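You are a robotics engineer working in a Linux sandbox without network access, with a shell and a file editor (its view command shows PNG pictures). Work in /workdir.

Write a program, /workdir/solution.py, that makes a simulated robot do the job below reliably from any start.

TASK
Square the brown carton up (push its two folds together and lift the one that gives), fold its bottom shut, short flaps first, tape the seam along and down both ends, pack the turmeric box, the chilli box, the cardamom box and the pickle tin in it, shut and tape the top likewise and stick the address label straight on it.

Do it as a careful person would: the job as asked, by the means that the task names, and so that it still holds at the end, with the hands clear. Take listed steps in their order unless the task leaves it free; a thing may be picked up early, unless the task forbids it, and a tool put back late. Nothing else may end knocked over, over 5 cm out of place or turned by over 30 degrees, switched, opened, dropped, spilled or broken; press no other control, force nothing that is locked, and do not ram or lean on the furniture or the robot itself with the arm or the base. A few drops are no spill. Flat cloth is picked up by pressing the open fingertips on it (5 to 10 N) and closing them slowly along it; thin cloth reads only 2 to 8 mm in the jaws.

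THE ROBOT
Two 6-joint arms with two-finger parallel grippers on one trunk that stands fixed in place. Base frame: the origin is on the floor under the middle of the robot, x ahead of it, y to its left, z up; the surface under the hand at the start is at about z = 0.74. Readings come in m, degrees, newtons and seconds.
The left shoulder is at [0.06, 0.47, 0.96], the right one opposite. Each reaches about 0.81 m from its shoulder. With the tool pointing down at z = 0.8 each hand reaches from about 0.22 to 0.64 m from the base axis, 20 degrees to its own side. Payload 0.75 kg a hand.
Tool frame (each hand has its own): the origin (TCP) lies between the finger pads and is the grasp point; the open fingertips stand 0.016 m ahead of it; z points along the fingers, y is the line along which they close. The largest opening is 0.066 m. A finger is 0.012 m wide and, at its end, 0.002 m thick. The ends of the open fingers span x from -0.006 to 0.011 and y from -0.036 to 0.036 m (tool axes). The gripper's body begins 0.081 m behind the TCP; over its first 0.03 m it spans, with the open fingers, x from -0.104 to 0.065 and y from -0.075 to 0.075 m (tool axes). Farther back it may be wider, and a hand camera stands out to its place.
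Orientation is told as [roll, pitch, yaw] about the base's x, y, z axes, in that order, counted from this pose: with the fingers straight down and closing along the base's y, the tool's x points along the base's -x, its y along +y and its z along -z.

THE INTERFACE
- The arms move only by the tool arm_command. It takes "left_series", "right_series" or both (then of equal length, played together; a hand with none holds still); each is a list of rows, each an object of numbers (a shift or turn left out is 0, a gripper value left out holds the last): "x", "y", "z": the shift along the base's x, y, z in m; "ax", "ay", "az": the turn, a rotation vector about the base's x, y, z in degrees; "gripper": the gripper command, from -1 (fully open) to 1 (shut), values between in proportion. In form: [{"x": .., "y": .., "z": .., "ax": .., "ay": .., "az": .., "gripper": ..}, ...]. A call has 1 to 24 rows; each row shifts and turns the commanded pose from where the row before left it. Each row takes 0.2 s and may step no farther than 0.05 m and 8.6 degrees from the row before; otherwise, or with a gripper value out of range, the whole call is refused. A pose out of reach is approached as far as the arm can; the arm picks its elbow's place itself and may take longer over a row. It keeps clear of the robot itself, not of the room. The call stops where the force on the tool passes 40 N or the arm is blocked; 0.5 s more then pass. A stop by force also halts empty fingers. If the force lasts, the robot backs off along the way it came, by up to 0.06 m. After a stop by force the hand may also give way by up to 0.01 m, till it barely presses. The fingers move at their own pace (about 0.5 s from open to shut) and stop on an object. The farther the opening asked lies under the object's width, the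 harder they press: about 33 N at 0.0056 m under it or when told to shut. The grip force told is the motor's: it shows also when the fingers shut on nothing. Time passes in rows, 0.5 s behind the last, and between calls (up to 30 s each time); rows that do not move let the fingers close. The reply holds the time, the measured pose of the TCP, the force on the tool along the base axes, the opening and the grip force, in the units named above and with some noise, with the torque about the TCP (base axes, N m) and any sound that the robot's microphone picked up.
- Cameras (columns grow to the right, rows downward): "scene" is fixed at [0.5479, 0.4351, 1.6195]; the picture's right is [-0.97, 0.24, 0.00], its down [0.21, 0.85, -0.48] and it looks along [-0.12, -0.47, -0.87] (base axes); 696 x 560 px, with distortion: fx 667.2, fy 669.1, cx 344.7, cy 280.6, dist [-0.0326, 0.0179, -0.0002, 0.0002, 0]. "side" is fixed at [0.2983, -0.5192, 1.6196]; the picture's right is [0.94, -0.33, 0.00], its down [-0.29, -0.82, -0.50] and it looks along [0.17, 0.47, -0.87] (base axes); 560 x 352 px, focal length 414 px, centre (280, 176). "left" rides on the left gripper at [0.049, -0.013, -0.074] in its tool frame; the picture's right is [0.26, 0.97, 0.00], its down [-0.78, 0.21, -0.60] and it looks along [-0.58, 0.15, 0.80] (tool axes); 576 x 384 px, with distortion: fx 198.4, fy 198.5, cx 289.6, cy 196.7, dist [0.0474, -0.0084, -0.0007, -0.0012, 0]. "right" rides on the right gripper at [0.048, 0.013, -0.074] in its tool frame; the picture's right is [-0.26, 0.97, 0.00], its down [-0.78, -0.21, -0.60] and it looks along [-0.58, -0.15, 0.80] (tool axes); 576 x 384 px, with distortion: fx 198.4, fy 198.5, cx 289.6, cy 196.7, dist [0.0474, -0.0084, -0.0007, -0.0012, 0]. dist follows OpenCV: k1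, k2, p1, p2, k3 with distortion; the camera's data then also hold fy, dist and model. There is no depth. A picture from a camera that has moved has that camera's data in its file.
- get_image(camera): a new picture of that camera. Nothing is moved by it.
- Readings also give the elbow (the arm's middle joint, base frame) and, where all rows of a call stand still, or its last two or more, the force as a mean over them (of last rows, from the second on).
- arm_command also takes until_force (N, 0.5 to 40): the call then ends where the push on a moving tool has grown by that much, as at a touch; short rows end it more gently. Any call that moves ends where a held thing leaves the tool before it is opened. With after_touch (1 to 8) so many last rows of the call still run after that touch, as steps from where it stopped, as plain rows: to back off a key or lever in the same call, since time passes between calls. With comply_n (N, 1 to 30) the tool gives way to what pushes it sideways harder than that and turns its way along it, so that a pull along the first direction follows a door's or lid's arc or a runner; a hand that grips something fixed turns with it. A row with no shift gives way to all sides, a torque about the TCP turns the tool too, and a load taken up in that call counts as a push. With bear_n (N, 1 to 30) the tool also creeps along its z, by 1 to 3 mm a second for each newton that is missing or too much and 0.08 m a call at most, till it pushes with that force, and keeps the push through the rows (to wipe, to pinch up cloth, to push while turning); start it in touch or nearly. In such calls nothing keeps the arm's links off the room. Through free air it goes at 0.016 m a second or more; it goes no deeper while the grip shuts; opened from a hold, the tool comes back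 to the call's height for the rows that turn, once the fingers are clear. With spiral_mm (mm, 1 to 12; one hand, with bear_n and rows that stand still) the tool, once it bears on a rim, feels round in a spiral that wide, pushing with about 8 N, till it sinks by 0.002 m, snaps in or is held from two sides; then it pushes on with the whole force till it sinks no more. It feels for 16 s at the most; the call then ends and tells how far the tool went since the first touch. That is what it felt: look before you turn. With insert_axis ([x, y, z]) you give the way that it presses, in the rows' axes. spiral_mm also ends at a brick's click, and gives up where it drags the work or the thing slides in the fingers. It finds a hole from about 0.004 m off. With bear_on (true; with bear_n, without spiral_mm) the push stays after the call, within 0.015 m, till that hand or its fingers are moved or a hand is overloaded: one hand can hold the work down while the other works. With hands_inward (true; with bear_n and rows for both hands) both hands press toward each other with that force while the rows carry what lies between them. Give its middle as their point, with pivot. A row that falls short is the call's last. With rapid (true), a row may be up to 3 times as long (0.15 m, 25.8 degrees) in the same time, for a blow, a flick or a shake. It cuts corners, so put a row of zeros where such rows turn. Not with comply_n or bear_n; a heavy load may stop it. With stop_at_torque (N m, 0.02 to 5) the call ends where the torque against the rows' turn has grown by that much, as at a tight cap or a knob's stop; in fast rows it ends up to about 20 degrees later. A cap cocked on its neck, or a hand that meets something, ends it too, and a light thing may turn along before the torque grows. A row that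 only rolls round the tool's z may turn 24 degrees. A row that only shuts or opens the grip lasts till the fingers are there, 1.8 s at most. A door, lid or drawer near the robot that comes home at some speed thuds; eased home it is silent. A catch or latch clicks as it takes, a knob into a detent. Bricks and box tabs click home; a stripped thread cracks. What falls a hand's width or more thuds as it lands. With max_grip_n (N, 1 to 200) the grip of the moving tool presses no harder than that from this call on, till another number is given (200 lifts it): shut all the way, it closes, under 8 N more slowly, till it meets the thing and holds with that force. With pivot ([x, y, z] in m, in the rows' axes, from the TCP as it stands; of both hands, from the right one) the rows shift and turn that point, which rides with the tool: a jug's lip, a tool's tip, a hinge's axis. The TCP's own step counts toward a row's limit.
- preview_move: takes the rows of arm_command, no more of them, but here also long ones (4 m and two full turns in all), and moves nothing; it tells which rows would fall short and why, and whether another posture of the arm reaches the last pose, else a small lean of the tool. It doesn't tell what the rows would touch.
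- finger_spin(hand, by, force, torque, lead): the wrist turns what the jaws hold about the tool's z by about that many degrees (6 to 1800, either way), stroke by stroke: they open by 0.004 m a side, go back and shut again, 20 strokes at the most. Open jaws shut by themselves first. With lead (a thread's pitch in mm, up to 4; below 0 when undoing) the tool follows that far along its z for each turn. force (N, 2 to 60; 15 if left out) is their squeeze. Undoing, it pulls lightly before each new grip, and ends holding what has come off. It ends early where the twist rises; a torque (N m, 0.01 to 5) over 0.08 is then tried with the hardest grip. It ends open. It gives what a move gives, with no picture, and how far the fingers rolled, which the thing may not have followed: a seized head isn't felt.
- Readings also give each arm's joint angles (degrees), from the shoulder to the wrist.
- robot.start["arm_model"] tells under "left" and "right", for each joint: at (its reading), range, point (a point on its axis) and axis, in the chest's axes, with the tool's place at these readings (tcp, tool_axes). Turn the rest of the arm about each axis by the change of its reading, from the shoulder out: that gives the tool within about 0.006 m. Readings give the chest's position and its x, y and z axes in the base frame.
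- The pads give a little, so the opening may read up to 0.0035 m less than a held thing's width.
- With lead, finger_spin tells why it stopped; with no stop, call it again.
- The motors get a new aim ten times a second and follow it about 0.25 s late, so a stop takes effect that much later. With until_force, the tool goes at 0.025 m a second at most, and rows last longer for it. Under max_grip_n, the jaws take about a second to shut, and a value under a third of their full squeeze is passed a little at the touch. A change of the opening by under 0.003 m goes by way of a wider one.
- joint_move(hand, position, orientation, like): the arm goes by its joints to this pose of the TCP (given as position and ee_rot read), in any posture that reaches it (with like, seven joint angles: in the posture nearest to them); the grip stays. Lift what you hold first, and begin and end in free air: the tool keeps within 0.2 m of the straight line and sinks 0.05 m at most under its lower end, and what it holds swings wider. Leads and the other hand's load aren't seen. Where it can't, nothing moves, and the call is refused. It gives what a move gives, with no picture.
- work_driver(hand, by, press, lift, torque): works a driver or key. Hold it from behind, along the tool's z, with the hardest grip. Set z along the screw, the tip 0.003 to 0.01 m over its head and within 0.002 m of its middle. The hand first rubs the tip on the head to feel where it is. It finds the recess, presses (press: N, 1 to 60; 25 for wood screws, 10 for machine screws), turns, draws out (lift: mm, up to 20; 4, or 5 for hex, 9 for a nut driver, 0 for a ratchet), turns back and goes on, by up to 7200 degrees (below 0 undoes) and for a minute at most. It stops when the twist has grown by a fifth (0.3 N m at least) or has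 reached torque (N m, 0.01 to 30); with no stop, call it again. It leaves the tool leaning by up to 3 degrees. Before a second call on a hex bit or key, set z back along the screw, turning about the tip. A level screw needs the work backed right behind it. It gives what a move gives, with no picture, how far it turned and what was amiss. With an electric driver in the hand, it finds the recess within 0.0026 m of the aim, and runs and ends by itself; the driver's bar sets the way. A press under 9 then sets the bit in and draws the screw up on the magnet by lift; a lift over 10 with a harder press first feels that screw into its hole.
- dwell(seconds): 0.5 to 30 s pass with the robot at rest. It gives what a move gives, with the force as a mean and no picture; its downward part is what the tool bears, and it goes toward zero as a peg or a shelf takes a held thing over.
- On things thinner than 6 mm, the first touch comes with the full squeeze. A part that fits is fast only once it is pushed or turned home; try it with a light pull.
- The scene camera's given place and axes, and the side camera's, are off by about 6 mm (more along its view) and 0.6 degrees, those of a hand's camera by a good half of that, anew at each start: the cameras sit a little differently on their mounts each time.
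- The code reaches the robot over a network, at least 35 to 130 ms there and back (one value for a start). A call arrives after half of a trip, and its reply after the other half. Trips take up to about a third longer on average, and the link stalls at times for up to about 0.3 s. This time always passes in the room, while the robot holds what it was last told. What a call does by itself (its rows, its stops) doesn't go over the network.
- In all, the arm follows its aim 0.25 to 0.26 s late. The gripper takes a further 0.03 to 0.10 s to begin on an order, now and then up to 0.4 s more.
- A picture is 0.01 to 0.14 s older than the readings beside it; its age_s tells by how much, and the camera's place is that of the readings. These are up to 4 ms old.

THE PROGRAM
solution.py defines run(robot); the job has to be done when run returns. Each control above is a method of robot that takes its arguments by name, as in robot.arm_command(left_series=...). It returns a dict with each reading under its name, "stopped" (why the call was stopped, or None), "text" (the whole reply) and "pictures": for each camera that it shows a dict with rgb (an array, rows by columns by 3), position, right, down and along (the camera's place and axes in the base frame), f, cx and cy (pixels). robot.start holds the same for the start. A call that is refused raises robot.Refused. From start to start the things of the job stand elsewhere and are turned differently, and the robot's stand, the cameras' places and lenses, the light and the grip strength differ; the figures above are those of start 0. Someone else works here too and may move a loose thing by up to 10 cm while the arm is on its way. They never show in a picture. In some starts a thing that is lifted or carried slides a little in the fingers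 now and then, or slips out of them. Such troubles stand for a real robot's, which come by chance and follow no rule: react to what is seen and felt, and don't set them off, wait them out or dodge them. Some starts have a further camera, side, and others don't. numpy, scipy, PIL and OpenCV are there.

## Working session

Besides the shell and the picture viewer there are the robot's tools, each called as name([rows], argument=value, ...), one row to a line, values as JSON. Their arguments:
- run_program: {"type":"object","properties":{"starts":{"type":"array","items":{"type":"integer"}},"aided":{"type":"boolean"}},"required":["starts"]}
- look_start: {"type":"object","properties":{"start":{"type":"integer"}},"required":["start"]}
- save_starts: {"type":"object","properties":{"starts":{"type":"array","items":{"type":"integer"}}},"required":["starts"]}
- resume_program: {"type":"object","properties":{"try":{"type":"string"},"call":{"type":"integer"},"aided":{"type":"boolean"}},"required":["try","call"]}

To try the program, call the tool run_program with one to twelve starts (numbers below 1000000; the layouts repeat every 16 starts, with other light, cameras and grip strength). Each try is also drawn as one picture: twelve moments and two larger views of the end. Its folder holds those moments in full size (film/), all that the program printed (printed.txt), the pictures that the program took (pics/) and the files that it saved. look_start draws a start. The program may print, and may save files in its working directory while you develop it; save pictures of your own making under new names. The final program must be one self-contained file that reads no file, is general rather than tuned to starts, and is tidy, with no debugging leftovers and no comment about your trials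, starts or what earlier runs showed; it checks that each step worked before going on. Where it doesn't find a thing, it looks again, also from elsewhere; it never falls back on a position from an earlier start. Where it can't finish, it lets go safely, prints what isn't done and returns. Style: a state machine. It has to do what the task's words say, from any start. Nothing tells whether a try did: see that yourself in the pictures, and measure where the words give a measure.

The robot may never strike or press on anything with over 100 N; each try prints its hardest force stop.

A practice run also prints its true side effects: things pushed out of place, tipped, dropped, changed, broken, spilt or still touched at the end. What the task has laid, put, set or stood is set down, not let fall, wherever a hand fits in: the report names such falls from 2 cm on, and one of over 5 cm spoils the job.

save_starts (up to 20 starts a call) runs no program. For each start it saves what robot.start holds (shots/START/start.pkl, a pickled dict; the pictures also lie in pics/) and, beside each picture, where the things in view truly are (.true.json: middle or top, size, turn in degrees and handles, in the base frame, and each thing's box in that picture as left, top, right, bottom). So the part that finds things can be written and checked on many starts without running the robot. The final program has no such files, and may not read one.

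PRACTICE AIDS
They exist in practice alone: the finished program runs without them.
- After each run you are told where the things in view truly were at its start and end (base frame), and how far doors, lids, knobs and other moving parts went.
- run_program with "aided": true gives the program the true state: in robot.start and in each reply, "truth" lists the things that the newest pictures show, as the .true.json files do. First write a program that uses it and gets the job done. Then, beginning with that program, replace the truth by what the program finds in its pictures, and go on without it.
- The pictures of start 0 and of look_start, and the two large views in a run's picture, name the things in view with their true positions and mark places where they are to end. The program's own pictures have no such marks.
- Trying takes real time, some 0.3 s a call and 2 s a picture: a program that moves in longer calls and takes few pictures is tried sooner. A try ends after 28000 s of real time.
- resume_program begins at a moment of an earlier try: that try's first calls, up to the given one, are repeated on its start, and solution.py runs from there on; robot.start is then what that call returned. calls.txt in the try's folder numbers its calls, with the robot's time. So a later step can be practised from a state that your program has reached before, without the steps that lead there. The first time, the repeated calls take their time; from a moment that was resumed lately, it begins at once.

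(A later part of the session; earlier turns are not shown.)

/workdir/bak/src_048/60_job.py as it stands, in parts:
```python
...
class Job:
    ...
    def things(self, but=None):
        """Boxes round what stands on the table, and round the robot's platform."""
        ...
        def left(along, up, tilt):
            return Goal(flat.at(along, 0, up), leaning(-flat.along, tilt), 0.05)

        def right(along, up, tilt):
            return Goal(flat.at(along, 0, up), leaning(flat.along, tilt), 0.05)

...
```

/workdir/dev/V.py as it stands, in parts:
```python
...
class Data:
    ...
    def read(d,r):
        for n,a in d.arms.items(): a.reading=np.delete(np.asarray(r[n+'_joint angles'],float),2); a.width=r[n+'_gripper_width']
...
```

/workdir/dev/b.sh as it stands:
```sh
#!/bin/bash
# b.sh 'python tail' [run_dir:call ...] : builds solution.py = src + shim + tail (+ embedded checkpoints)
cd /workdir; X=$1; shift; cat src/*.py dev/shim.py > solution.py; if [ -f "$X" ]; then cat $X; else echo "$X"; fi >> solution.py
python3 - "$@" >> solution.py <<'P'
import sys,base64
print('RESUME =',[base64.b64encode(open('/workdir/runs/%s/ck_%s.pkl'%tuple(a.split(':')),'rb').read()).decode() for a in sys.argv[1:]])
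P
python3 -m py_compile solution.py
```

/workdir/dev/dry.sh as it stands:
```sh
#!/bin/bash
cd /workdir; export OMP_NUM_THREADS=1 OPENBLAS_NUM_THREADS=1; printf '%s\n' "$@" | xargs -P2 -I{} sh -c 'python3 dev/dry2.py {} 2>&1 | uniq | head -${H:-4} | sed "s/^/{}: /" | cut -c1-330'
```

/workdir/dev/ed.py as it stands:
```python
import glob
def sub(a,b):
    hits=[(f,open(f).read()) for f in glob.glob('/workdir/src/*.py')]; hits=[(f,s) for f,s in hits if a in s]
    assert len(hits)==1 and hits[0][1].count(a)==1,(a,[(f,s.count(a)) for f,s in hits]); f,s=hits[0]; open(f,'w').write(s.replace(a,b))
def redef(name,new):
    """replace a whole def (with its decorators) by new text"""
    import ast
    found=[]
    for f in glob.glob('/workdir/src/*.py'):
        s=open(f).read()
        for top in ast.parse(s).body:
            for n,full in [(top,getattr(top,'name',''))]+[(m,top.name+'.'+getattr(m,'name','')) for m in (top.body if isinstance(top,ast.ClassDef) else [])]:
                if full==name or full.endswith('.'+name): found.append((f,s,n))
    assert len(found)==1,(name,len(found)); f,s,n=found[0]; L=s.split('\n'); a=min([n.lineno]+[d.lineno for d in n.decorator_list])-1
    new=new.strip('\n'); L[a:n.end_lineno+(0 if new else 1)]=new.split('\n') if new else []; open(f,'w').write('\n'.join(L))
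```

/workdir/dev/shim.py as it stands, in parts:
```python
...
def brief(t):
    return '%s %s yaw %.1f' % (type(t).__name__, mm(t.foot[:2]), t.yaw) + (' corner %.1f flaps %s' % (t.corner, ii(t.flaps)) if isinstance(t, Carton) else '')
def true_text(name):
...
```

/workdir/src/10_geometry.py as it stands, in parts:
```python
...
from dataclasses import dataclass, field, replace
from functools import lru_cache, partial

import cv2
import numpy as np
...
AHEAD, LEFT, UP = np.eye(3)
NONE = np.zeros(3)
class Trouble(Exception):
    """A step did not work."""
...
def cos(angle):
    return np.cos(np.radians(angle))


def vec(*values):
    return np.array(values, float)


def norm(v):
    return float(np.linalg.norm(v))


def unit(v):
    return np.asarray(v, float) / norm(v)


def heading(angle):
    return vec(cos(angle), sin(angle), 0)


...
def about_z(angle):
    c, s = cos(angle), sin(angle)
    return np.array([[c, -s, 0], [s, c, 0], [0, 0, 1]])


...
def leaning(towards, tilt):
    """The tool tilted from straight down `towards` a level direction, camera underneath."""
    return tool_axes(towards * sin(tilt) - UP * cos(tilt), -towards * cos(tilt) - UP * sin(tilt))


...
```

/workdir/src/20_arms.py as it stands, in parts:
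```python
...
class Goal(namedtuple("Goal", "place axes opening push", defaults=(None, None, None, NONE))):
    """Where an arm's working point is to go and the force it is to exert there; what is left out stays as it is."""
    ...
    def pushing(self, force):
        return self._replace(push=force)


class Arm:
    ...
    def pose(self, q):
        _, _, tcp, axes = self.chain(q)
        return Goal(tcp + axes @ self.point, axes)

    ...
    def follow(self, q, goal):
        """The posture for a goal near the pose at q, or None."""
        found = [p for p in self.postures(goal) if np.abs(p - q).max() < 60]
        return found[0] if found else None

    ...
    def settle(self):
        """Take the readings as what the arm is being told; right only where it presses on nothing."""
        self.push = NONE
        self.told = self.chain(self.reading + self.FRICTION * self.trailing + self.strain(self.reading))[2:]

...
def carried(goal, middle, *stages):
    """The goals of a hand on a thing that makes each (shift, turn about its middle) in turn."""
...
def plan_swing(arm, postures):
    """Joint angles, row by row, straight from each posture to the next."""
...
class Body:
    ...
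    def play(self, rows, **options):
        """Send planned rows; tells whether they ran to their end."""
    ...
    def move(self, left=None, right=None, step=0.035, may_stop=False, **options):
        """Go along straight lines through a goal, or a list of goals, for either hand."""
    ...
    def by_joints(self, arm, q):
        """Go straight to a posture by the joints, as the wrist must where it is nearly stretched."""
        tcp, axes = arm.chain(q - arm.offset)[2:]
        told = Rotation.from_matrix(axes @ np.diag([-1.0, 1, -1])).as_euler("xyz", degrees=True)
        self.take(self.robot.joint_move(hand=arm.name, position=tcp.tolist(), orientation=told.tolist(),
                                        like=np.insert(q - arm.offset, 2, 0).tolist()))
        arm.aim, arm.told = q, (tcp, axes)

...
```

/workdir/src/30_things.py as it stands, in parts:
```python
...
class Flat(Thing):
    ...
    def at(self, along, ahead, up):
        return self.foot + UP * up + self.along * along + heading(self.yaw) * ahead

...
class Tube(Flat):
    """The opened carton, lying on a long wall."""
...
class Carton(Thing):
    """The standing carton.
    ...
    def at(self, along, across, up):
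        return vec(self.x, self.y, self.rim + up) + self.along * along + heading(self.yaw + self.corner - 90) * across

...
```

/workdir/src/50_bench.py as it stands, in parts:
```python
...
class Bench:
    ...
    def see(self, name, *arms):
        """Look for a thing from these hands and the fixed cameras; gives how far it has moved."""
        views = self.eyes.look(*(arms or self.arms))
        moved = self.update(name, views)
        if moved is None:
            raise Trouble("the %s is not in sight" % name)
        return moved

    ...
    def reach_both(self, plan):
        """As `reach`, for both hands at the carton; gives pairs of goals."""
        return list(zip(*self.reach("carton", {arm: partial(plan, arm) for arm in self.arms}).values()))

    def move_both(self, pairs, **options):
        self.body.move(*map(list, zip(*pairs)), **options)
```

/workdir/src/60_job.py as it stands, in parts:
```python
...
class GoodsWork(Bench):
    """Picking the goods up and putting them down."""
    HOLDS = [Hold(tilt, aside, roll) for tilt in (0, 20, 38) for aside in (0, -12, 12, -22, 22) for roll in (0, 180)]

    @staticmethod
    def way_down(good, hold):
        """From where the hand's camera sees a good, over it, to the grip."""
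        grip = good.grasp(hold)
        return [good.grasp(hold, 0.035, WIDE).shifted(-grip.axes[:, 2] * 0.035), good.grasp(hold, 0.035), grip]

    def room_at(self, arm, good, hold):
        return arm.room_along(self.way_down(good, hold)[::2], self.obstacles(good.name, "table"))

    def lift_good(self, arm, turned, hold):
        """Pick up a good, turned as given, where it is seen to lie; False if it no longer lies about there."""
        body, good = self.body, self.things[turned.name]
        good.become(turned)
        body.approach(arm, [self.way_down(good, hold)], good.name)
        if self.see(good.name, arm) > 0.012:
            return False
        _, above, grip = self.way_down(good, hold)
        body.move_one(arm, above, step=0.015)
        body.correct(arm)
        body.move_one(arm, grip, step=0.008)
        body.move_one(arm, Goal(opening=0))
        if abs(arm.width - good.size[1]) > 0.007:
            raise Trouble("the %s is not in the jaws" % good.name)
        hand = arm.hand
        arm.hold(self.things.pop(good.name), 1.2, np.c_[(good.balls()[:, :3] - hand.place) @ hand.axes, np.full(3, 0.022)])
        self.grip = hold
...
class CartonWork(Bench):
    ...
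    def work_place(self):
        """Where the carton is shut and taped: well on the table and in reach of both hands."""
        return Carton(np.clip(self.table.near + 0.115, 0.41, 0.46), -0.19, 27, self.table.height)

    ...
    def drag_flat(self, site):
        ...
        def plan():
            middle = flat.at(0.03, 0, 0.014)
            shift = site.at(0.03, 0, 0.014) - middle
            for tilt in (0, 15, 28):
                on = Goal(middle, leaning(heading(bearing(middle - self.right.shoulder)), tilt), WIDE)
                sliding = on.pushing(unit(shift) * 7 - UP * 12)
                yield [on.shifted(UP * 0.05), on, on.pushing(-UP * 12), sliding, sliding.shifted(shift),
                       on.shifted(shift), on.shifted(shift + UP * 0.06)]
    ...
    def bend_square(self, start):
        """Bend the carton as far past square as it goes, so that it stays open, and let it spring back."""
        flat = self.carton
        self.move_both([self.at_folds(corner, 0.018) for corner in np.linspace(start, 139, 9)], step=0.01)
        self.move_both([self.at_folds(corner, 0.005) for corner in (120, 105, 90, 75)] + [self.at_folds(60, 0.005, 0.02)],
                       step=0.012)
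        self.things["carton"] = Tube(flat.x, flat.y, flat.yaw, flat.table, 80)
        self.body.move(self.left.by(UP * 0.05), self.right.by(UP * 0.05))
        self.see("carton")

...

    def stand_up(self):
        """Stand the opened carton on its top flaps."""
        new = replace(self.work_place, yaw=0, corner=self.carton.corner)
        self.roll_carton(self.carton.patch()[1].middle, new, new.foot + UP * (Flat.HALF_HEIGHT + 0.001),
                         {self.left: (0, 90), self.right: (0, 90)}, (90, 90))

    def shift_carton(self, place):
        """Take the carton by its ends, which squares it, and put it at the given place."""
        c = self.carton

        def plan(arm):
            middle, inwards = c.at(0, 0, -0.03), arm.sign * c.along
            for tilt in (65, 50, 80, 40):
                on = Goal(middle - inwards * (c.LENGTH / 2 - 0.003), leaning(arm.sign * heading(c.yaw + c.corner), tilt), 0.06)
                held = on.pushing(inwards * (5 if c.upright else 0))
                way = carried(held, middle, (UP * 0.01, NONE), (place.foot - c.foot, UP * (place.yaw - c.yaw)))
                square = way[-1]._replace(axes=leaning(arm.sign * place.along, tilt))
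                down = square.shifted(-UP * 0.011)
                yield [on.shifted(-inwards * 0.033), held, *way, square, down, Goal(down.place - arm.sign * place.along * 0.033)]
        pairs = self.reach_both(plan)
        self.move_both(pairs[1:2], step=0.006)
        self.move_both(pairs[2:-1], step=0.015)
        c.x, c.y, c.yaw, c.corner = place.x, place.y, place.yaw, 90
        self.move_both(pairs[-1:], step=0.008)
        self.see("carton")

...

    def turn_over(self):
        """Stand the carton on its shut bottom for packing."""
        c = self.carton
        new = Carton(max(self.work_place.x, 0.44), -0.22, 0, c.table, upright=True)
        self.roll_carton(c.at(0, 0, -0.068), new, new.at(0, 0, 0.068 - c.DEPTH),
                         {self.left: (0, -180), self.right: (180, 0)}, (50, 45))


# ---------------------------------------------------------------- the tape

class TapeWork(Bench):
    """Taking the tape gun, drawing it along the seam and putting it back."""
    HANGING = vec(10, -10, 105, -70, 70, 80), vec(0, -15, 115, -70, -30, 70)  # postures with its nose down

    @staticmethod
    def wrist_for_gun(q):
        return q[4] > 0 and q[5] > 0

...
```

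run_program(starts=[0,10,12,13], aided=true)

```text
start 0: the program ran to its end; ended at 154 s after 93 calls; force stops 0; side effects: none; picture: runs/052_start0/film.png
truly, at the start (base frame, m): brown carton middle [0.446, -0.085, 0.742], turned -90.0 degrees; turmeric box middle [0.313, 0.108, 0.757], turned -90.0 degrees; brown carton inside top [0.401, -0.085, 0.828], turned -90.0 degrees; chilli box middle [0.371, 0.229, 0.757], turned -142.0 degrees; cardamom box middle [0.453, 0.101, 0.755], turned 70.0 degrees; pickle tin middle [0.473, 0.26, 0.761], turned 174.0 degrees; address label middle [0.566, 0.165, 0.815], turned -90.0 degrees; brown carton left bottom flap middle [0.356, -0.05, 0.749], turned to 0.0 degrees (shut 90.0, open 0.0); brown carton front bottom flap middle [0.352, -0.085, 0.742], turned to 0.0 degrees (shut 90.0, open 0.0); brown carton left wall middle [0.446, -0.05, 0.749], turned to 2.0 degrees (shut 90.0, open 0.0); brown carton back bottom flap middle [0.352, -0.255, 0.752], turned to 0.0 degrees (shut 90.0, open 0.0); brown carton back wall middle [0.446, -0.255, 0.752], turned to 178.0 degrees (shut 90.0, open 0.0); brown carton left top flap middle [0.536, -0.05, 0.749], turned to 0.0 degrees (shut 90.0, open 0.0); brown carton front top flap middle [0.54, -0.085, 0.742], turned to 0.0 degrees (shut 90.0, open 0.0); brown carton back top flap middle [0.54, -0.255, 0.752], turned to 0.0 degrees (shut 90.0, open 0.0); label feeder middle [0.592, 0.165, 0.777], turned -90.0 degrees
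truly, at the end (base frame, m): brown carton middle [0.41, -0.073, 0.742], turned -87.0 degrees; turmeric box middle [0.313, 0.108, 0.757], turned -90.0 degrees; chilli box middle [0.371, 0.229, 0.757], turned -142.0 degrees; cardamom box middle [0.554, 0.326, 0.755], turned 69.0 degrees; pickle tin middle [0.473, 0.26, 0.761], turned 174.0 degrees; address label middle [0.566, 0.165, 0.815], turned -90.0 degrees; brown carton left wall middle [0.406, 0.014, 0.822], turned to 66.2 degrees (shut 90.0, open 0.0); brown carton left top flap middle [0.496, 0.018, 0.822], turned to 0.0 degrees (shut 90.0, open 0.0); brown carton left bottom flap middle [0.317, 0.01, 0.822], turned to 0.0 degrees (shut 90.0, open 0.0); brown carton right wall middle [0.418, -0.229, 0.821], turned to 66.2 degrees (shut 90.0, open 0.0); brown carton right bottom flap middle [0.328, -0.233, 0.821], turned to -0.0 degrees (shut 90.0, open 0.0); brown carton back wall middle [0.414, -0.142, 0.901], turned to 113.8 degrees (shut 90.0, open 0.0); brown carton right top flap middle [0.507, -0.225, 0.821], turned to -0.0 degrees (shut 90.0, open 0.0); brown carton front top flap middle [0.504, -0.069, 0.742], turned to 0.8 degrees (shut 90.0, open 0.0); brown carton front bottom flap middle [0.317, -0.078, 0.742], turned to 0.1 degrees (shut 90.0, open 0.0); brown carton back bottom flap middle [0.32, -0.146, 0.901], turned to 0.0 degrees (shut 90.0, open 0.0)
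truly, parts that move: brown carton left bottom flap turns from 90 (shut) to 0 (open) degrees: 0 at the start, 0 to 0 on the way, 0 at the end; brown carton front bottom flap turns from 90 (shut) to 0 (open) degrees: 0 at the start, 0 to 0.1 on the way, 0.1 at the end; brown carton left wall turns from 90 (shut) to 0 (open) degrees: 2 at the start, 2 to 135 on the way, 66.2 at the end; brown carton back bottom flap turns from 90 (shut) to 0 (open) degrees: 0 at the start, 0 to 0 on the way, 0 at the end; brown carton back wall turns from 90 (shut) to 0 (open) degrees: 178 at the start, 45 to 178 on the way, 113.8 at the end; brown carton left top flap turns from 90 (shut) to 0 (open) degrees: 0 at the start, 0 to 0 on the way, 0 at the end; brown carton front top flap turns from 90 (shut) to 0 (open) degrees: 0 at the start, 0 to 0.8 on the way, 0.8 at the end; brown carton back top flap turns from 90 (shut) to 0 (open) degrees: 0 at the start, 0 to 0 on the way, 0 at the end
Trouble in stand: no free way for the right arm.
halted

start 10: the program ran to its end; ended at 170 s after 109 calls; force stops 0; side effects: none; picture: runs/052_start10/film.png
truly, at the start (base frame, m): brown carton middle [0.39, -0.166, 0.742], turned -80.0 degrees; turmeric box middle [0.323, 0.043, 0.757], turned 47.0 degrees; brown carton inside top [0.346, -0.174, 0.828], turned -80.0 degrees; chilli box middle [0.364, 0.286, 0.757], turned 94.0 degrees; cardamom box middle [0.481, 0.057, 0.755], turned -59.0 degrees; pickle tin middle [0.34, 0.173, 0.761], turned -124.0 degrees; address label middle [0.621, 0.108, 0.815], turned -113.0 degrees; brown carton left wall middle [0.384, -0.132, 0.749], turned to 2.0 degrees (shut 90.0, open 0.0); brown carton left bottom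 flap middle [0.296, -0.148, 0.749], turned to 0.0 degrees (shut 90.0, open 0.0); brown carton front bottom flap middle [0.298, -0.183, 0.742], turned to 0.0 degrees (shut 90.0, open 0.0); brown carton left top flap middle [0.473, -0.116, 0.749], turned to 0.0 degrees (shut 90.0, open 0.0); brown carton front top flap middle [0.483, -0.15, 0.742], turned to 0.0 degrees (shut 90.0, open 0.0); brown carton back wall middle [0.42, -0.334, 0.752], turned to 178.0 degrees (shut 90.0, open 0.0); brown carton back bottom flap middle [0.328, -0.35, 0.752], turned to 0.0 degrees (shut 90.0, open 0.0); brown carton back top flap middle [0.512, -0.317, 0.752], turned to 0.0 degrees (shut 90.0, open 0.0); carton leaflet middle [0.701, -0.217, 0.873], turned -88.0 degrees
truly, at the end (base frame, m): brown carton middle [0.463, -0.133, 0.742], turned -82.0 degrees; turmeric box middle [0.456, 0.212, 0.757], turned 46.0 degrees; chilli box middle [0.364, 0.286, 0.757], turned 94.0 degrees; cardamom box middle [0.497, 0.112, 0.755], turned -60.0 degrees; pickle tin middle [0.34, 0.173, 0.761], turned -124.0 degrees; address label middle [0.621, 0.108, 0.815], turned -113.0 degrees; brown carton left wall middle [0.452, -0.057, 0.817], turned to 58.2 degrees (shut 90.0, open 0.0); brown carton left top flap middle [0.541, -0.044, 0.817], turned to 0.0 degrees (shut 90.0, open 0.0); brown carton left bottom flap middle [0.363, -0.07, 0.817], turned to 0.0 degrees (shut 90.0, open 0.0); brown carton back wall middle [0.476, -0.222, 0.89], turned to 121.8 degrees (shut 90.0, open 0.0); brown carton right wall middle [0.487, -0.298, 0.815], turned to 58.2 degrees (shut 90.0, open 0.0); brown carton back bottom flap middle [0.383, -0.235, 0.89], turned to 0.0 degrees (shut 90.0, open 0.0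); brown carton right bottom flap middle [0.398, -0.31, 0.815], turned to -0.0 degrees (shut 90.0, open 0.0); brown carton back top flap middle [0.569, -0.208, 0.891], turned to -1.0 degrees (shut 90.0, open 0.0); brown carton front top flap middle [0.556, -0.12, 0.743], turned to 1.1 degrees (shut 90.0, open 0.0); brown carton front bottom flap middle [0.37, -0.146, 0.742], turned to 0.3 degrees (shut 90.0, open 0.0)
truly, parts that move: brown carton left wall turns from 90 (shut) to 0 (open) degrees: 2 at the start, 2 to 135 on the way, 58.2 at the end; brown carton left bottom flap turns from 90 (shut) to 0 (open) degrees: 0 at the start, 0 to 0 on the way, 0 at the end; brown carton front bottom flap turns from 90 (shut) to 0 (open) degrees: 0 at the start, 0 to 0.3 on the way, 0.3 at the end; brown carton left top flap turns from 90 (shut) to 0 (open) degrees: 0 at the start, 0 to 0 on the way, 0 at the end; brown carton front top flap turns from 90 (shut) to 0 (open) degrees: 0 at the start, 0 to 1.1 on the way, 1.1 at the end; brown carton back wall turns from 90 (shut) to 0 (open) degrees: 178 at the start, 45 to 178 on the way, 121.8 at the end; brown carton back bottom flap turns from 90 (shut) to 0 (open) degrees: 0 at the start, 0 to 0 on the way, 0 at the end; brown carton back top flap turns from 90 (shut) to 0 (open) degrees: 0 at the start, -1.7 to 0 on the way, -1 at the end
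Trouble in stand: no free way for the right arm.
halted

start 12: the program ran to its end; ended at 230 s after 146 calls; force stops 0; side effects: none; picture: runs/052_start12/film.png
truly, at the start (base frame, m): brown carton middle [0.446, -0.235, 0.742], turned -90.0 degrees; turmeric box middle [0.336, -0.058, 0.757], turned -23.0 degrees; brown carton inside top [0.401, -0.235, 0.828], turned -90.0 degrees; chilli box middle [0.376, 0.054, 0.757], turned -87.0 degrees; cardamom box middle [0.472, -0.069, 0.755], turned 82.0 degrees; pickle tin middle [0.397, 0.166, 0.761], turned 62.0 degrees; address label middle [0.566, 0.015, 0.815], turned -90.0 degrees; brown carton back wall middle [0.446, -0.405, 0.752], turned to 178.0 degrees (shut 90.0, open 0.0); brown carton back top flap middle [0.54, -0.405, 0.752], turned to 0.0 degrees (shut 90.0, open 0.0); brown carton right wall middle [0.446, -0.44, 0.745], turned to 2.0 degrees (shut 90.0, open 0.0); brown carton back bottom flap middle [0.352, -0.405, 0.752], turned to 0.0 degrees (shut 90.0, open 0.0); brown carton right top flap middle [0.536, -0.44, 0.745], turned to -0.0 degrees (shut 90.0, open 0.0); brown carton right bottom flap middle [0.356, -0.44, 0.745], turned to -0.0 degrees (shut 90.0, open 0.0); brown carton left wall middle [0.446, -0.2, 0.749], turned to 2.0 degrees (shut 90.0, open 0.0); brown carton front top flap middle [0.54, -0.235, 0.742], turned to 0.0 degrees (shut 90.0, open 0.0); brown carton front bottom flap middle [0.352, -0.235, 0.742], turned to 0.0 degrees (shut 90.0, open 0.0)
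truly, at the end (base frame, m): brown carton middle [0.391, -0.055, 0.742], turned -87.0 degrees; turmeric box middle [0.293, 0.115, 0.757], turned -112.0 degrees; brown carton inside top [0.347, -0.057, 0.828], turned -87.0 degrees; chilli box middle [0.452, 0.119, 0.757], turned -127.0 degrees; cardamom box middle [0.565, 0.17, 0.755], turned 82.0 degrees; pickle tin middle [0.397, 0.166, 0.761], turned 62.0 degrees; address label middle [0.566, 0.015, 0.815], turned -90.0 degrees; brown carton left wall middle [0.389, -0.003, 0.794], turned to 35.2 degrees (shut 90.0, open 0.0); brown carton left top flap middle [0.479, 0.001, 0.794], turned to 0.1 degrees (shut 90.0, open 0.0); brown carton left bottom flap middle [0.299, -0.008, 0.794], turned to 0.0 degrees (shut 90.0, open 0.0); brown carton front top flap middle [0.485, -0.05, 0.742], turned to 0.7 degrees (shut 90.0, open 0.0); brown carton right wall middle [0.401, -0.245, 0.791], turned to 35.2 degrees (shut 90.0, open 0.0); brown carton right top flap middle [0.491, -0.241, 0.791], turned to -0.0 degrees (shut 90.0, open 0.0); brown carton right bottom flap middle [0.312, -0.25, 0.791], turned to -0.0 degrees (shut 90.0, open 0.0); brown carton front bottom flap middle [0.298, -0.06, 0.742], turned to 0.8 degrees (shut 90.0, open 0.0); brown carton back wall middle [0.399, -0.194, 0.844], turned to 144.8 degrees (shut 90.0, open 0.0)
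truly, parts that move: brown carton back wall turns from 90 (shut) to 0 (open) degrees: 178 at the start, 45.1 to 178 on the way, 144.8 at the end; brown carton back top flap turns from 90 (shut) to 0 (open) degrees: 0 at the start, 0 to 0 on the way, 0 at the end; brown carton right wall turns from 90 (shut) to 0 (open) degrees: 2 at the start, 2 to 134.9 on the way, 35.2 at the end; brown carton back bottom flap turns from 90 (shut) to 0 (open) degrees: 0 at the start, 0 to 0 on the way, 0 at the end; brown carton right top flap turns from 90 (shut) to 0 (open) degrees: -0 at the start, -0 to -0 on the way, -0 at the end; brown carton right bottom flap turns from 90 (shut) to 0 (open) degrees: -0 at the start, -0 to -0 on the way, -0 at the end; brown carton left wall turns from 90 (shut) to 0 (open) degrees: 2 at the start, 2 to 134.9 on the way, 35.2 at the end; brown carton front top flap turns from 90 (shut) to 0 (open) degrees: 0 at the start, 0 to 1.1 on the way, 0.7 at the end
Trouble in stand: the carton is not in sight.
halted

start 13: the program ran to its end; ended at 159 s after 96 calls; force stops 0; side effects: none; picture: runs/052_start13/film.png
truly, at the start (base frame, m): brown carton middle [0.462, -0.131, 0.742], turned -91.0 degrees; turmeric box middle [0.346, 0.12, 0.757], turned 4.0 degrees; brown carton inside top [0.418, -0.13, 0.828], turned -91.0 degrees; chilli box middle [0.375, 0.249, 0.757], turned 23.0 degrees; cardamom box middle [0.474, 0.049, 0.755], turned -159.0 degrees; pickle tin middle [0.547, 0.3, 0.761], turned 117.0 degrees; address label middle [0.582, 0.139, 0.815], turned -82.0 degrees; brown carton left bottom flap middle [0.373, -0.095, 0.749], turned to 0.0 degrees (shut 90.0, open 0.0); brown carton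 front bottom flap middle [0.368, -0.13, 0.742], turned to 0.0 degrees (shut 90.0, open 0.0); brown carton left wall middle [0.463, -0.096, 0.749], turned to 2.0 degrees (shut 90.0, open 0.0); brown carton back bottom flap middle [0.366, -0.3, 0.752], turned to 0.0 degrees (shut 90.0, open 0.0); brown carton back wall middle [0.46, -0.301, 0.752], turned to 178.0 degrees (shut 90.0, open 0.0); brown carton right bottom flap middle [0.369, -0.335, 0.745], turned to -0.0 degrees (shut 90.0, open 0.0); brown carton left top flap middle [0.553, -0.097, 0.749], turned to 0.0 degrees (shut 90.0, open 0.0); label feeder middle [0.607, 0.143, 0.777], turned -82.0 degrees; brown carton front top flap middle [0.556, -0.132, 0.742], turned to 0.0 degrees (shut 90.0, open 0.0)
truly, at the end (base frame, m): brown carton middle [0.446, -0.053, 0.742], turned -90.0 degrees; turmeric box middle [0.346, 0.12, 0.757], turned 4.0 degrees; brown carton inside top [0.401, -0.054, 0.828], turned -90.0 degrees; chilli box middle [0.375, 0.249, 0.757], turned 23.0 degrees; cardamom box middle [0.468, 0.182, 0.755], turned 146.0 degrees; pickle tin middle [0.547, 0.3, 0.761], turned 117.0 degrees; address label middle [0.582, 0.139, 0.815], turned -82.0 degrees; brown carton left wall middle [0.445, 0.0, 0.797], turned to 37.2 degrees (shut 90.0, open 0.0); brown carton left bottom flap middle [0.355, 0.0, 0.797], turned to 0.0 degrees (shut 90.0, open 0.0); brown carton left top flap middle [0.535, 0.001, 0.797], turned to -0.1 degrees (shut 90.0, open 0.0); brown carton front bottom flap middle [0.352, -0.054, 0.742], turned to 0.5 degrees (shut 90.0, open 0.0); brown carton right wall middle [0.447, -0.242, 0.794], turned to 37.2 degrees (shut 90.0, open 0.0); brown carton right bottom flap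 middle [0.357, -0.243, 0.793], turned to -0.0 degrees (shut 90.0, open 0.0); brown carton front top flap middle [0.54, -0.053, 0.742], turned to 0.6 degrees (shut 90.0, open 0.0); brown carton back wall middle [0.446, -0.189, 0.848], turned to 142.8 degrees (shut 90.0, open 0.0); brown carton right top flap middle [0.537, -0.241, 0.794], turned to 0.6 degrees (shut 90.0, open 0.0)
truly, parts that move: brown carton left bottom flap turns from 90 (shut) to 0 (open) degrees: 0 at the start, 0 to 0 on the way, 0 at the end; brown carton front bottom flap turns from 90 (shut) to 0 (open) degrees: 0 at the start, 0 to 0.5 on the way, 0.5 at the end; brown carton left wall turns from 90 (shut) to 0 (open) degrees: 2 at the start, 2 to 135 on the way, 37.2 at the end; brown carton back bottom flap turns from 90 (shut) to 0 (open) degrees: 0 at the start, 0 to 0.1 on the way, 0.1 at the end; brown carton back wall turns from 90 (shut) to 0 (open) degrees: 178 at the start, 45 to 178 on the way, 142.8 at the end; brown carton right bottom flap turns from 90 (shut) to 0 (open) degrees: -0 at the start, -0 to -0 on the way, -0 at the end; brown carton left top flap turns from 90 (shut) to 0 (open) degrees: 0 at the start, -0.1 to 0 on the way, -0.1 at the end; brown carton front top flap turns from 90 (shut) to 0 (open) degrees: 0 at the start, 0 to 1 on the way, 0.6 at the end
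Trouble in stand: the carton is not in sight.
halted
```

```bash
cd /workdir && for s in 0 12 13; do echo "#### $s"; awk '/== square_up/{c++} c==1' runs/052_start$s/log.txt | cut -c1-215 | tail -n +8; done; grep -h -A1 "m .*drag_flat" runs/052*/log.txt | grep see | cut -c1-80
```

```text
#### 0
   m 81 open_flat:1397 | l (418 55 748) e(9 19 -10) F[0 10 2] w49.8 q5=42 | r (428 -341 818) e(10 -20 4) F[7 -8 0] w50.0 q5=49
   m 83 bend_square:1415 | l (415 46 940) e(5 2 1) F[1 3 -6] w49.7 q5=46 | r (423 -133 907) e(10 -12 -8) F[-8 -10 -1] w50.0 q5=61
   m 85 bend_square:1416 | l (406 62 749) e(-3 -2 4) F[6 -5 -6] w50.0 q5=43 | r (422 -310 887) e(5 -2 1) F[8 4 -1] w50.0 q5=61
   m 86 bend_square:1419 | l (406 62 800) e(-3 -2 5) F[5 -4 -6] w50.0 q5=42 | r (422 -311 935) e(4 -3 0) F[-1 0 -5] w50.0 q5=70
  see 90 carton moved 7.6 Tube (425 -193) yaw 2.2 sup 0.72 n 404 doubt (3 4) cpu 0.9  | true (410 -73 742) y-87.0 t0 lw=66
== stand call 90 t 150.0 cpu 15
   a 93 roll_carton:1438 l (416 47 822) e(1 1 1) [30 45 104 116 65 -149] 4.2s
  XX Trouble('no free way for the right arm') ['stand:1794', 'stand_up:1449', 'roll_carton:1438', 'reach_both:1195', 'reach:1182', 'approach:516', 'swing:466']
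== recover call 93 t 154.2 cpu 15
== END call 93 t 154.2
#### 12
   m 115 open_flat:1397 | l (374 -55 745) e(20 21 -10) F[3 9 3] w50.1 q5=31 | r (349 -449 813) e(5 -16 1) F[-2 -9 -1] w50.0 q5=44
   m 117 bend_square:1415 | l (364 -67 937) e(9 1 1) F[0 1 -8] w49.9 q5=36 | r (352 -243 904) e(2 -10 -7) F[-6 -5 0] w50.0 q5=51
   m 119 bend_square:1416 | l (353 -49 745) e(-2 -1 3) F[5 -7 -7] w49.9 q5=32 | r (343 -423 880) e(-1 -2 -3) F[0 1 3] w50.0 q5=54
   m 120 bend_square:1419 | l (355 -50 796) e(0 -2 5) F[5 -6 -6] w49.9 q5=32 | r (345 -423 931) e(1 -2 -2) F[0 0 -5] w50.0 q5=64
  see 124 carton moved 9.2 Tube (361 -303) yaw -1.3 sup 0.53 n 312 doubt (4 5) cpu 1.0  | true (368 -183 742) y-91.0 t0 lw=66
== stand call 124 t 202.2 cpu 17
   a 125 roll_carton:1438 l (367 -65 819) e(0 -1 0) [47 49 93 120 52 -148] 3.1s
   a 128 roll_carton:1438 r (358 -371 816) e(-1 1 -2) [-14 24 130 60 63 -152] 4.5s
  see 132 carton moved 2.0 Tube (361 -305) yaw -1.1 sup 0.59 n 274 doubt (4 6) cpu 1.0  | true (368 -183 742) y-91.0 t0 lw=66
   a 134 roll_carton:1438 l (368 -65 819) e(2 -1 1) [46 50 92 119 54 -149] 3.3s
   a 137 roll_carton:1438 r (358 -372 817) e(-2 0 -2) [-14 23 130 59 64 -152] 2.7s
   m 138 roll_carton:1439 | l (361 -97 820) e(-4 -3 2) F[-4 10 5] w60.0 q5=50 | r (357 -339 819) e(-4 3 1) F[5 -4 -6] w59.9 q5=60
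   m 140 roll_carton:1440 | l (398 -78 924) e(-12 -12 -1) F[-7 6 4] w60.0 q5=57 | r (405 -307 921) e(-5 7 -3) F[-7 -1 5] w59.6 q5=93
   m 141 roll_carton:1442 | l (412 -48 874) e(2 -2 0) F[7 -7 -7] w60.0 q5=62 | r (409 -332 871) e(-1 2 -3) F[-6 2 4] w60.0 q5=93
   m 142 roll_carton:1443 | l (413 -8 877) e(3 -2 3) F[7 -6 -6] w60.0 q5=66 | r (409 -373 871) e(-1 1 -4) F[-6 2 3] w60.0 q5=96
  see 146 carton NOT SURE Carton (390 -115) yaw 36.4 corner 93.1 flaps [0 0 0 -5] sup 0.15 n 72 doubt (5 17) cpu 1.1  | true (391 -55 742) y-87.0 t0 lw=35
  XX Trouble('the carton is not in sight') ['stand:1794', 'stand_up:1449', 'roll_carton:1444', 'see:1164']
== recover call 146 t 229.2 cpu 20
== END call 146 t 229.2
#### 13
   m 70 open_flat:1397 | l (475 -3 766) e(16 12 7) F[2 7 10] w50.0 q5=43 | r (459 -403 816) e(5 -30 0) F[-1 -12 1] w50.2 q5=52
   m 72 bend_square:1415 | l (468 -5 940) e(8 2 0) F[0 3 -5] w50.0 q5=51 | r (463 -185 906) e(5 -12 -10) F[-7 -8 0] w49.9 q5=62
   m 74 bend_square:1416 | l (458 9 749) e(-2 -4 3) F[9 -7 -6] w50.0 q5=43 | r (455 -360 885) e(0 0 -1) F[9 2 -2] w49.9 q5=62
   m 75 bend_square:1419 | l (460 8 800) e(0 -4 4) F[8 -6 -6] w50.0 q5=44 | r (456 -359 936) e(1 1 -1) F[0 1 -4] w49.9 q5=71
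  see 79 carton moved 10.9 Tube (472 -249) yaw 1.2 sup 0.65 n 355 doubt (4 4) cpu 1.0  | true (464 -130 742) y-89.0 t0 lw=70
== stand call 79 t 136.7 cpu 13
   a 81 roll_carton:1438 l (468 -4 824) e(1 0 0) [33 53 84 110 59 -138] 3.6s
   a 83 roll_carton:1438 r (475 -311 825) e(2 1 1) [-3 35 104 66 68 -134] 3.3s
  see 87 carton moved 1.1 Tube (472 -248) yaw 1.1 sup 0.70 n 322 doubt (4 6) cpu 1.0  | true (464 -130 742) y-89.0 t0 lw=70
   m 88 roll_carton:1439 | l (463 -36 824) e(-4 -2 -1) F[-8 10 5] w60.3 q5=56 | r (471 -277 827) e(-2 5 2) F[6 -3 -6] w60.0 q5=65
   m 90 roll_carton:1440 | l (410 -75 930) e(-9 -9 1) F[2 -1 3] w60.0 q5=59 | r (418 -302 932) e(-1 12 3) F[2 0 4] w59.6 q5=95
   m 91 roll_carton:1442 | l (422 -46 880) e(3 0 2) F[8 -7 -6] w60.1 q5=64 | r (423 -332 881) e(4 2 3) F[-4 2 4] w59.8 q5=95
   m 92 roll_carton:1443 | l (424 -6 883) e(5 0 5) F[7 -5 -6] w60.1 q5=68 | r (423 -373 881) e(4 1 3) F[-5 2 4] w59.8 q5=98
  see 96 carton NOT SURE Carton (452 -182) yaw 41.6 corner 99.9 flaps [24 4 -8 6] sup 0.21 n 107 doubt (4 21) cpu 1.1  | true (446 -53 742) y-90.0 t0 lw=37
  XX Trouble('the carton is not in sight') ['stand:1794', 'stand_up:1449', 'roll_carton:1444', 'see:1164']
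== recover call 96 t 158.2 cpu 16
== END call 96 t 158.2
  see 67 carton moved 18.0 Flat (425 -198) yaw 1.4 sup 0.91 n 380 doubt (2 3) cp
  see 83 carton moved 13.0 Flat (471 -232) yaw 8.4 sup 0.89 n 340 doubt (4 4) cp
  see 102 carton moved 11.8 Flat (358 -310) yaw -1.7 sup 0.77 n 289 doubt (3 5) 
```

```bash
cd /workdir
python3 - <<'EOF'
exec(open('/workdir/dev/ed.py').read())
redef('Body.swing','''
    def free_way(self, arm, end, opening):
        """Joint angles, row by row, of the shortest way to a posture that keeps clear, if need be back and up first."""
        def ways_out(q):
            place, axes = arm.pose(q)[:2]
            inwards, back = unit((arm.shoulder - place) * vec(1, 1, 0)), -axes[:, 2] * 0.06

            def moved(shift):
                near = (arm.follow(q, Goal(place + shift + inwards * nearer, axes)) for nearer in (0, 0.05, 0.1))
                return next((p for p in near if p is not None), q + vec(0, -110 * shift[2], 0, 0, 0, 0))
            return [[q], [q, moved(back)]] + [way for up in (0.06, 0.13, 0.22) for way in
                                              ([q, moved(UP * up)], [q, moved(back), moved(back + UP * up)])]

        @lru_cache(maxsize=None)
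        def room_between(*ends):
            return min(self.room(arm, q, opening) for q in plan_swing(arm, np.array(ends)))
        ways = [out + middle + home[::-1] for out, middle, home in product(ways_out(arm.aim), ([], [self.REST]), ways_out(end))]
        needed, best = min(0.03, self.room(arm, arm.aim, opening), self.room(arm, end, opening)) - 0.003, (-1, None)
        for way in sorted(ways, key=lambda postures: np.linalg.norm(np.diff(postures, axis=0), axis=1).sum()):
            room = min(room_between(tuple(a), tuple(b)) for a, b in zip(way, way[1:]))
            if room > best[0] + 0.001:
                best = room, way
            if room >= needed:
                break
        if best[0] < min(needed - 0.002, 0.005):
            raise Trouble("no free way for the %s arm" % arm.name)
        return plan_swing(arm, best[1])

    def swing(self, arm, end, opening=None):
        """Go through free air to a posture."""
        way = self.free_way(arm, end, max(arm.width, opening or 0))
        bent = np.array([abs(q[4] - arm.offset[4]) > 14 for q in way])
        for rows in np.split(way, np.flatnonzero(np.diff(bent)) + 1):
            if abs(rows[0][4] - arm.offset[4]) <= 14:
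                self.by_joints(arm, rows[-1])
            elif not self.play([{arm: (q, opening)} for q in rows]):
                raise Trouble("the %s arm was stopped on its way" % arm.name)
        arm.settle()
''')
sub("from functools import lru_cache, partial\n","from functools import lru_cache, partial\nfrom itertools import product\n")
redef('roll_carton','''
    @staticmethod
    def at_end(arm, middle, along, tilt, roll, gap=0.0):
        """A hand that presses both fingertips on its end of the carton, or stands off from it by a gap."""
        inwards = arm.sign * along
        return Goal(middle - inwards * (Carton.LENGTH / 2 + 0.002 + gap), leaning(inwards, tilt) @ about_z(arm.sign * roll),
                    0.06, NONE if gap else inwards * 4.5)

    def carry_carton(self, plan, new):
        """Follow a plan that closes in on the carton, carries it till it stands as `new` does, and lets it go."""
        pairs = self.reach_both(plan)
        self.move_both(pairs[1:3], step=0.006)
        self.move_both(pairs[3:-2], step=0.012)
        self.things["carton"] = new
        self.move_both(pairs[-2:], step=0.006)
        self.body.move(self.left.back(0.03), self.right.back(0.03))
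        self.see("carton")
''')
redef('stand_up','''
    def stand_up(self):
        """Press the opened carton square between level hands, and stand it on its top flaps."""
        tube, new = self.carton, self.work_place

        def plan(arm):
            goal = partial(self.at_end, arm)
            first = tube.at(tube.LONG / 2, 0, 0.123 + arm.sign * 0.005)
            last = new.foot + new.across * (0.034 + arm.sign * 0.005) + UP * tube.HALF_HEIGHT
            high = new.foot + vec(0.01, 0, 0.21)
            overhang = max(arm.sign * tube.SHORT * cos(tube.corner), 0)
            for roll in (-90, 90):
                rolling = carried(goal(high + UP * arm.sign * 0.005, LEFT, 90, roll), high, (NONE, LEFT * 90))
                yield ([goal(first, tube.along, 90, roll, gap) for gap in (0.025 + overhang, 1e-4, 0)]
                       + [goal(first + UP * 0.04, tube.along, 90, roll)] + rolling
                       + [goal(last + UP * up, new.along, 75, roll + 90, gap) for up, gap in ((0.03, 0), (0, 0), (0, 0.02))])
        self.carry_carton(plan, new)
''')
redef('turn_over','''
    def turn_over(self):
        """Take the carton by its ends, roll it over in the air and stand it on its bottom for packing."""
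        c = self.carton
        new = Carton(max(self.work_place.x, 0.44), -0.22, 0, c.table, upright=True)

        def plan(arm):
            goal, roll = partial(self.at_end, arm), 90 + arm.sign * 90
            first, last = c.at(0, 0, -0.068), new.at(0, 0, 0.068 - c.DEPTH)
            high, tilt = (c.foot + new.foot) / 2 + UP * 0.21, 66 - arm.sign * 11
            yield ([goal(first, c.along, tilt, roll, gap) for gap in (0.03, 1e-4, 0)]
                   + [goal(first + UP * 0.03, c.along, tilt + 5, roll)]
                   + [goal(high, new.along, 90, roll - rolled) for rolled in (0, 90, 180)]
                   + [goal(last + UP * up, new.along, 45 + up * 100, roll - 180, gap)
                      for up, gap in ((0.05, 0), (0, 0), (0, 0.02))])
        self.carry_carton(plan, new)
''')
redef('shift_carton','''
    def shift_carton(self, place):
        """Take the carton by its ends, square it, and put it at the given place."""
        c = self.carton

        def plan(arm):
            goal, first = partial(self.at_end, arm), c.at(0, 0, -0.03)
            last, facing = first + place.foot - c.foot, heading(c.yaw + c.corner)
            first = first + (facing - c.along) * arm.sign * c.LENGTH / 2
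            for tilt in (65, 50, 80, 40):
                yield [step.pushing(step.push * (1.4 if c.upright else 0.6)) for step in
                       [goal(first + UP * up, facing, tilt, 0, gap) for up, gap in ((0, 0.03), (0, 1e-4), (0, 0), (0.01, 0))]
                       + [goal(last + UP * up, place.along, tilt, 0, gap) for up, gap in ((0.01, 0), (0, 0), (0, 0.025))]]
        self.carry_carton(plan, replace(c, x=place.x, y=place.y, yaw=place.yaw, corner=90))
''')
sub("on.pushing(unit(shift) * 7 - UP * 12)","on.pushing(unit(shift) * 4 - UP * 12)")
sub("Tube(flat.x, flat.y, flat.yaw, flat.table, 80)","Tube(flat.x, flat.y, flat.yaw, flat.table, 68)")
s=open('dev/shim.py').read().replace("if isinstance(t, Carton) else '')","if isinstance(t, Carton) else ' corner %.1f' % t.corner if isinstance(t, Tube) else '')"); open('dev/shim.py','w').write(s)
EOF
dev/b.sh "STOP = lambda j, n, k: n in ('pack', 'recover', 'hold_shut')" && time H=1 dev/dry.sh $(seq 0 15) | grep -v "is done" | cut -c1-110
```

```text
1: halted
0: halted
2: halted
3: halted
4: Trouble in stand: the right arm has no way to the carton.
5: halted
7: Trouble in make_room: the pickle tin cannot be moved out of the way.
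6: halted
8: halted
9: halted
11: halted
10: halted
13: halted
12: halted
14: Trouble in make_room: there is no room to open the carton.
15: halted
real	0m28.407s
user	0m51.309s
sys	0m1.456s
```

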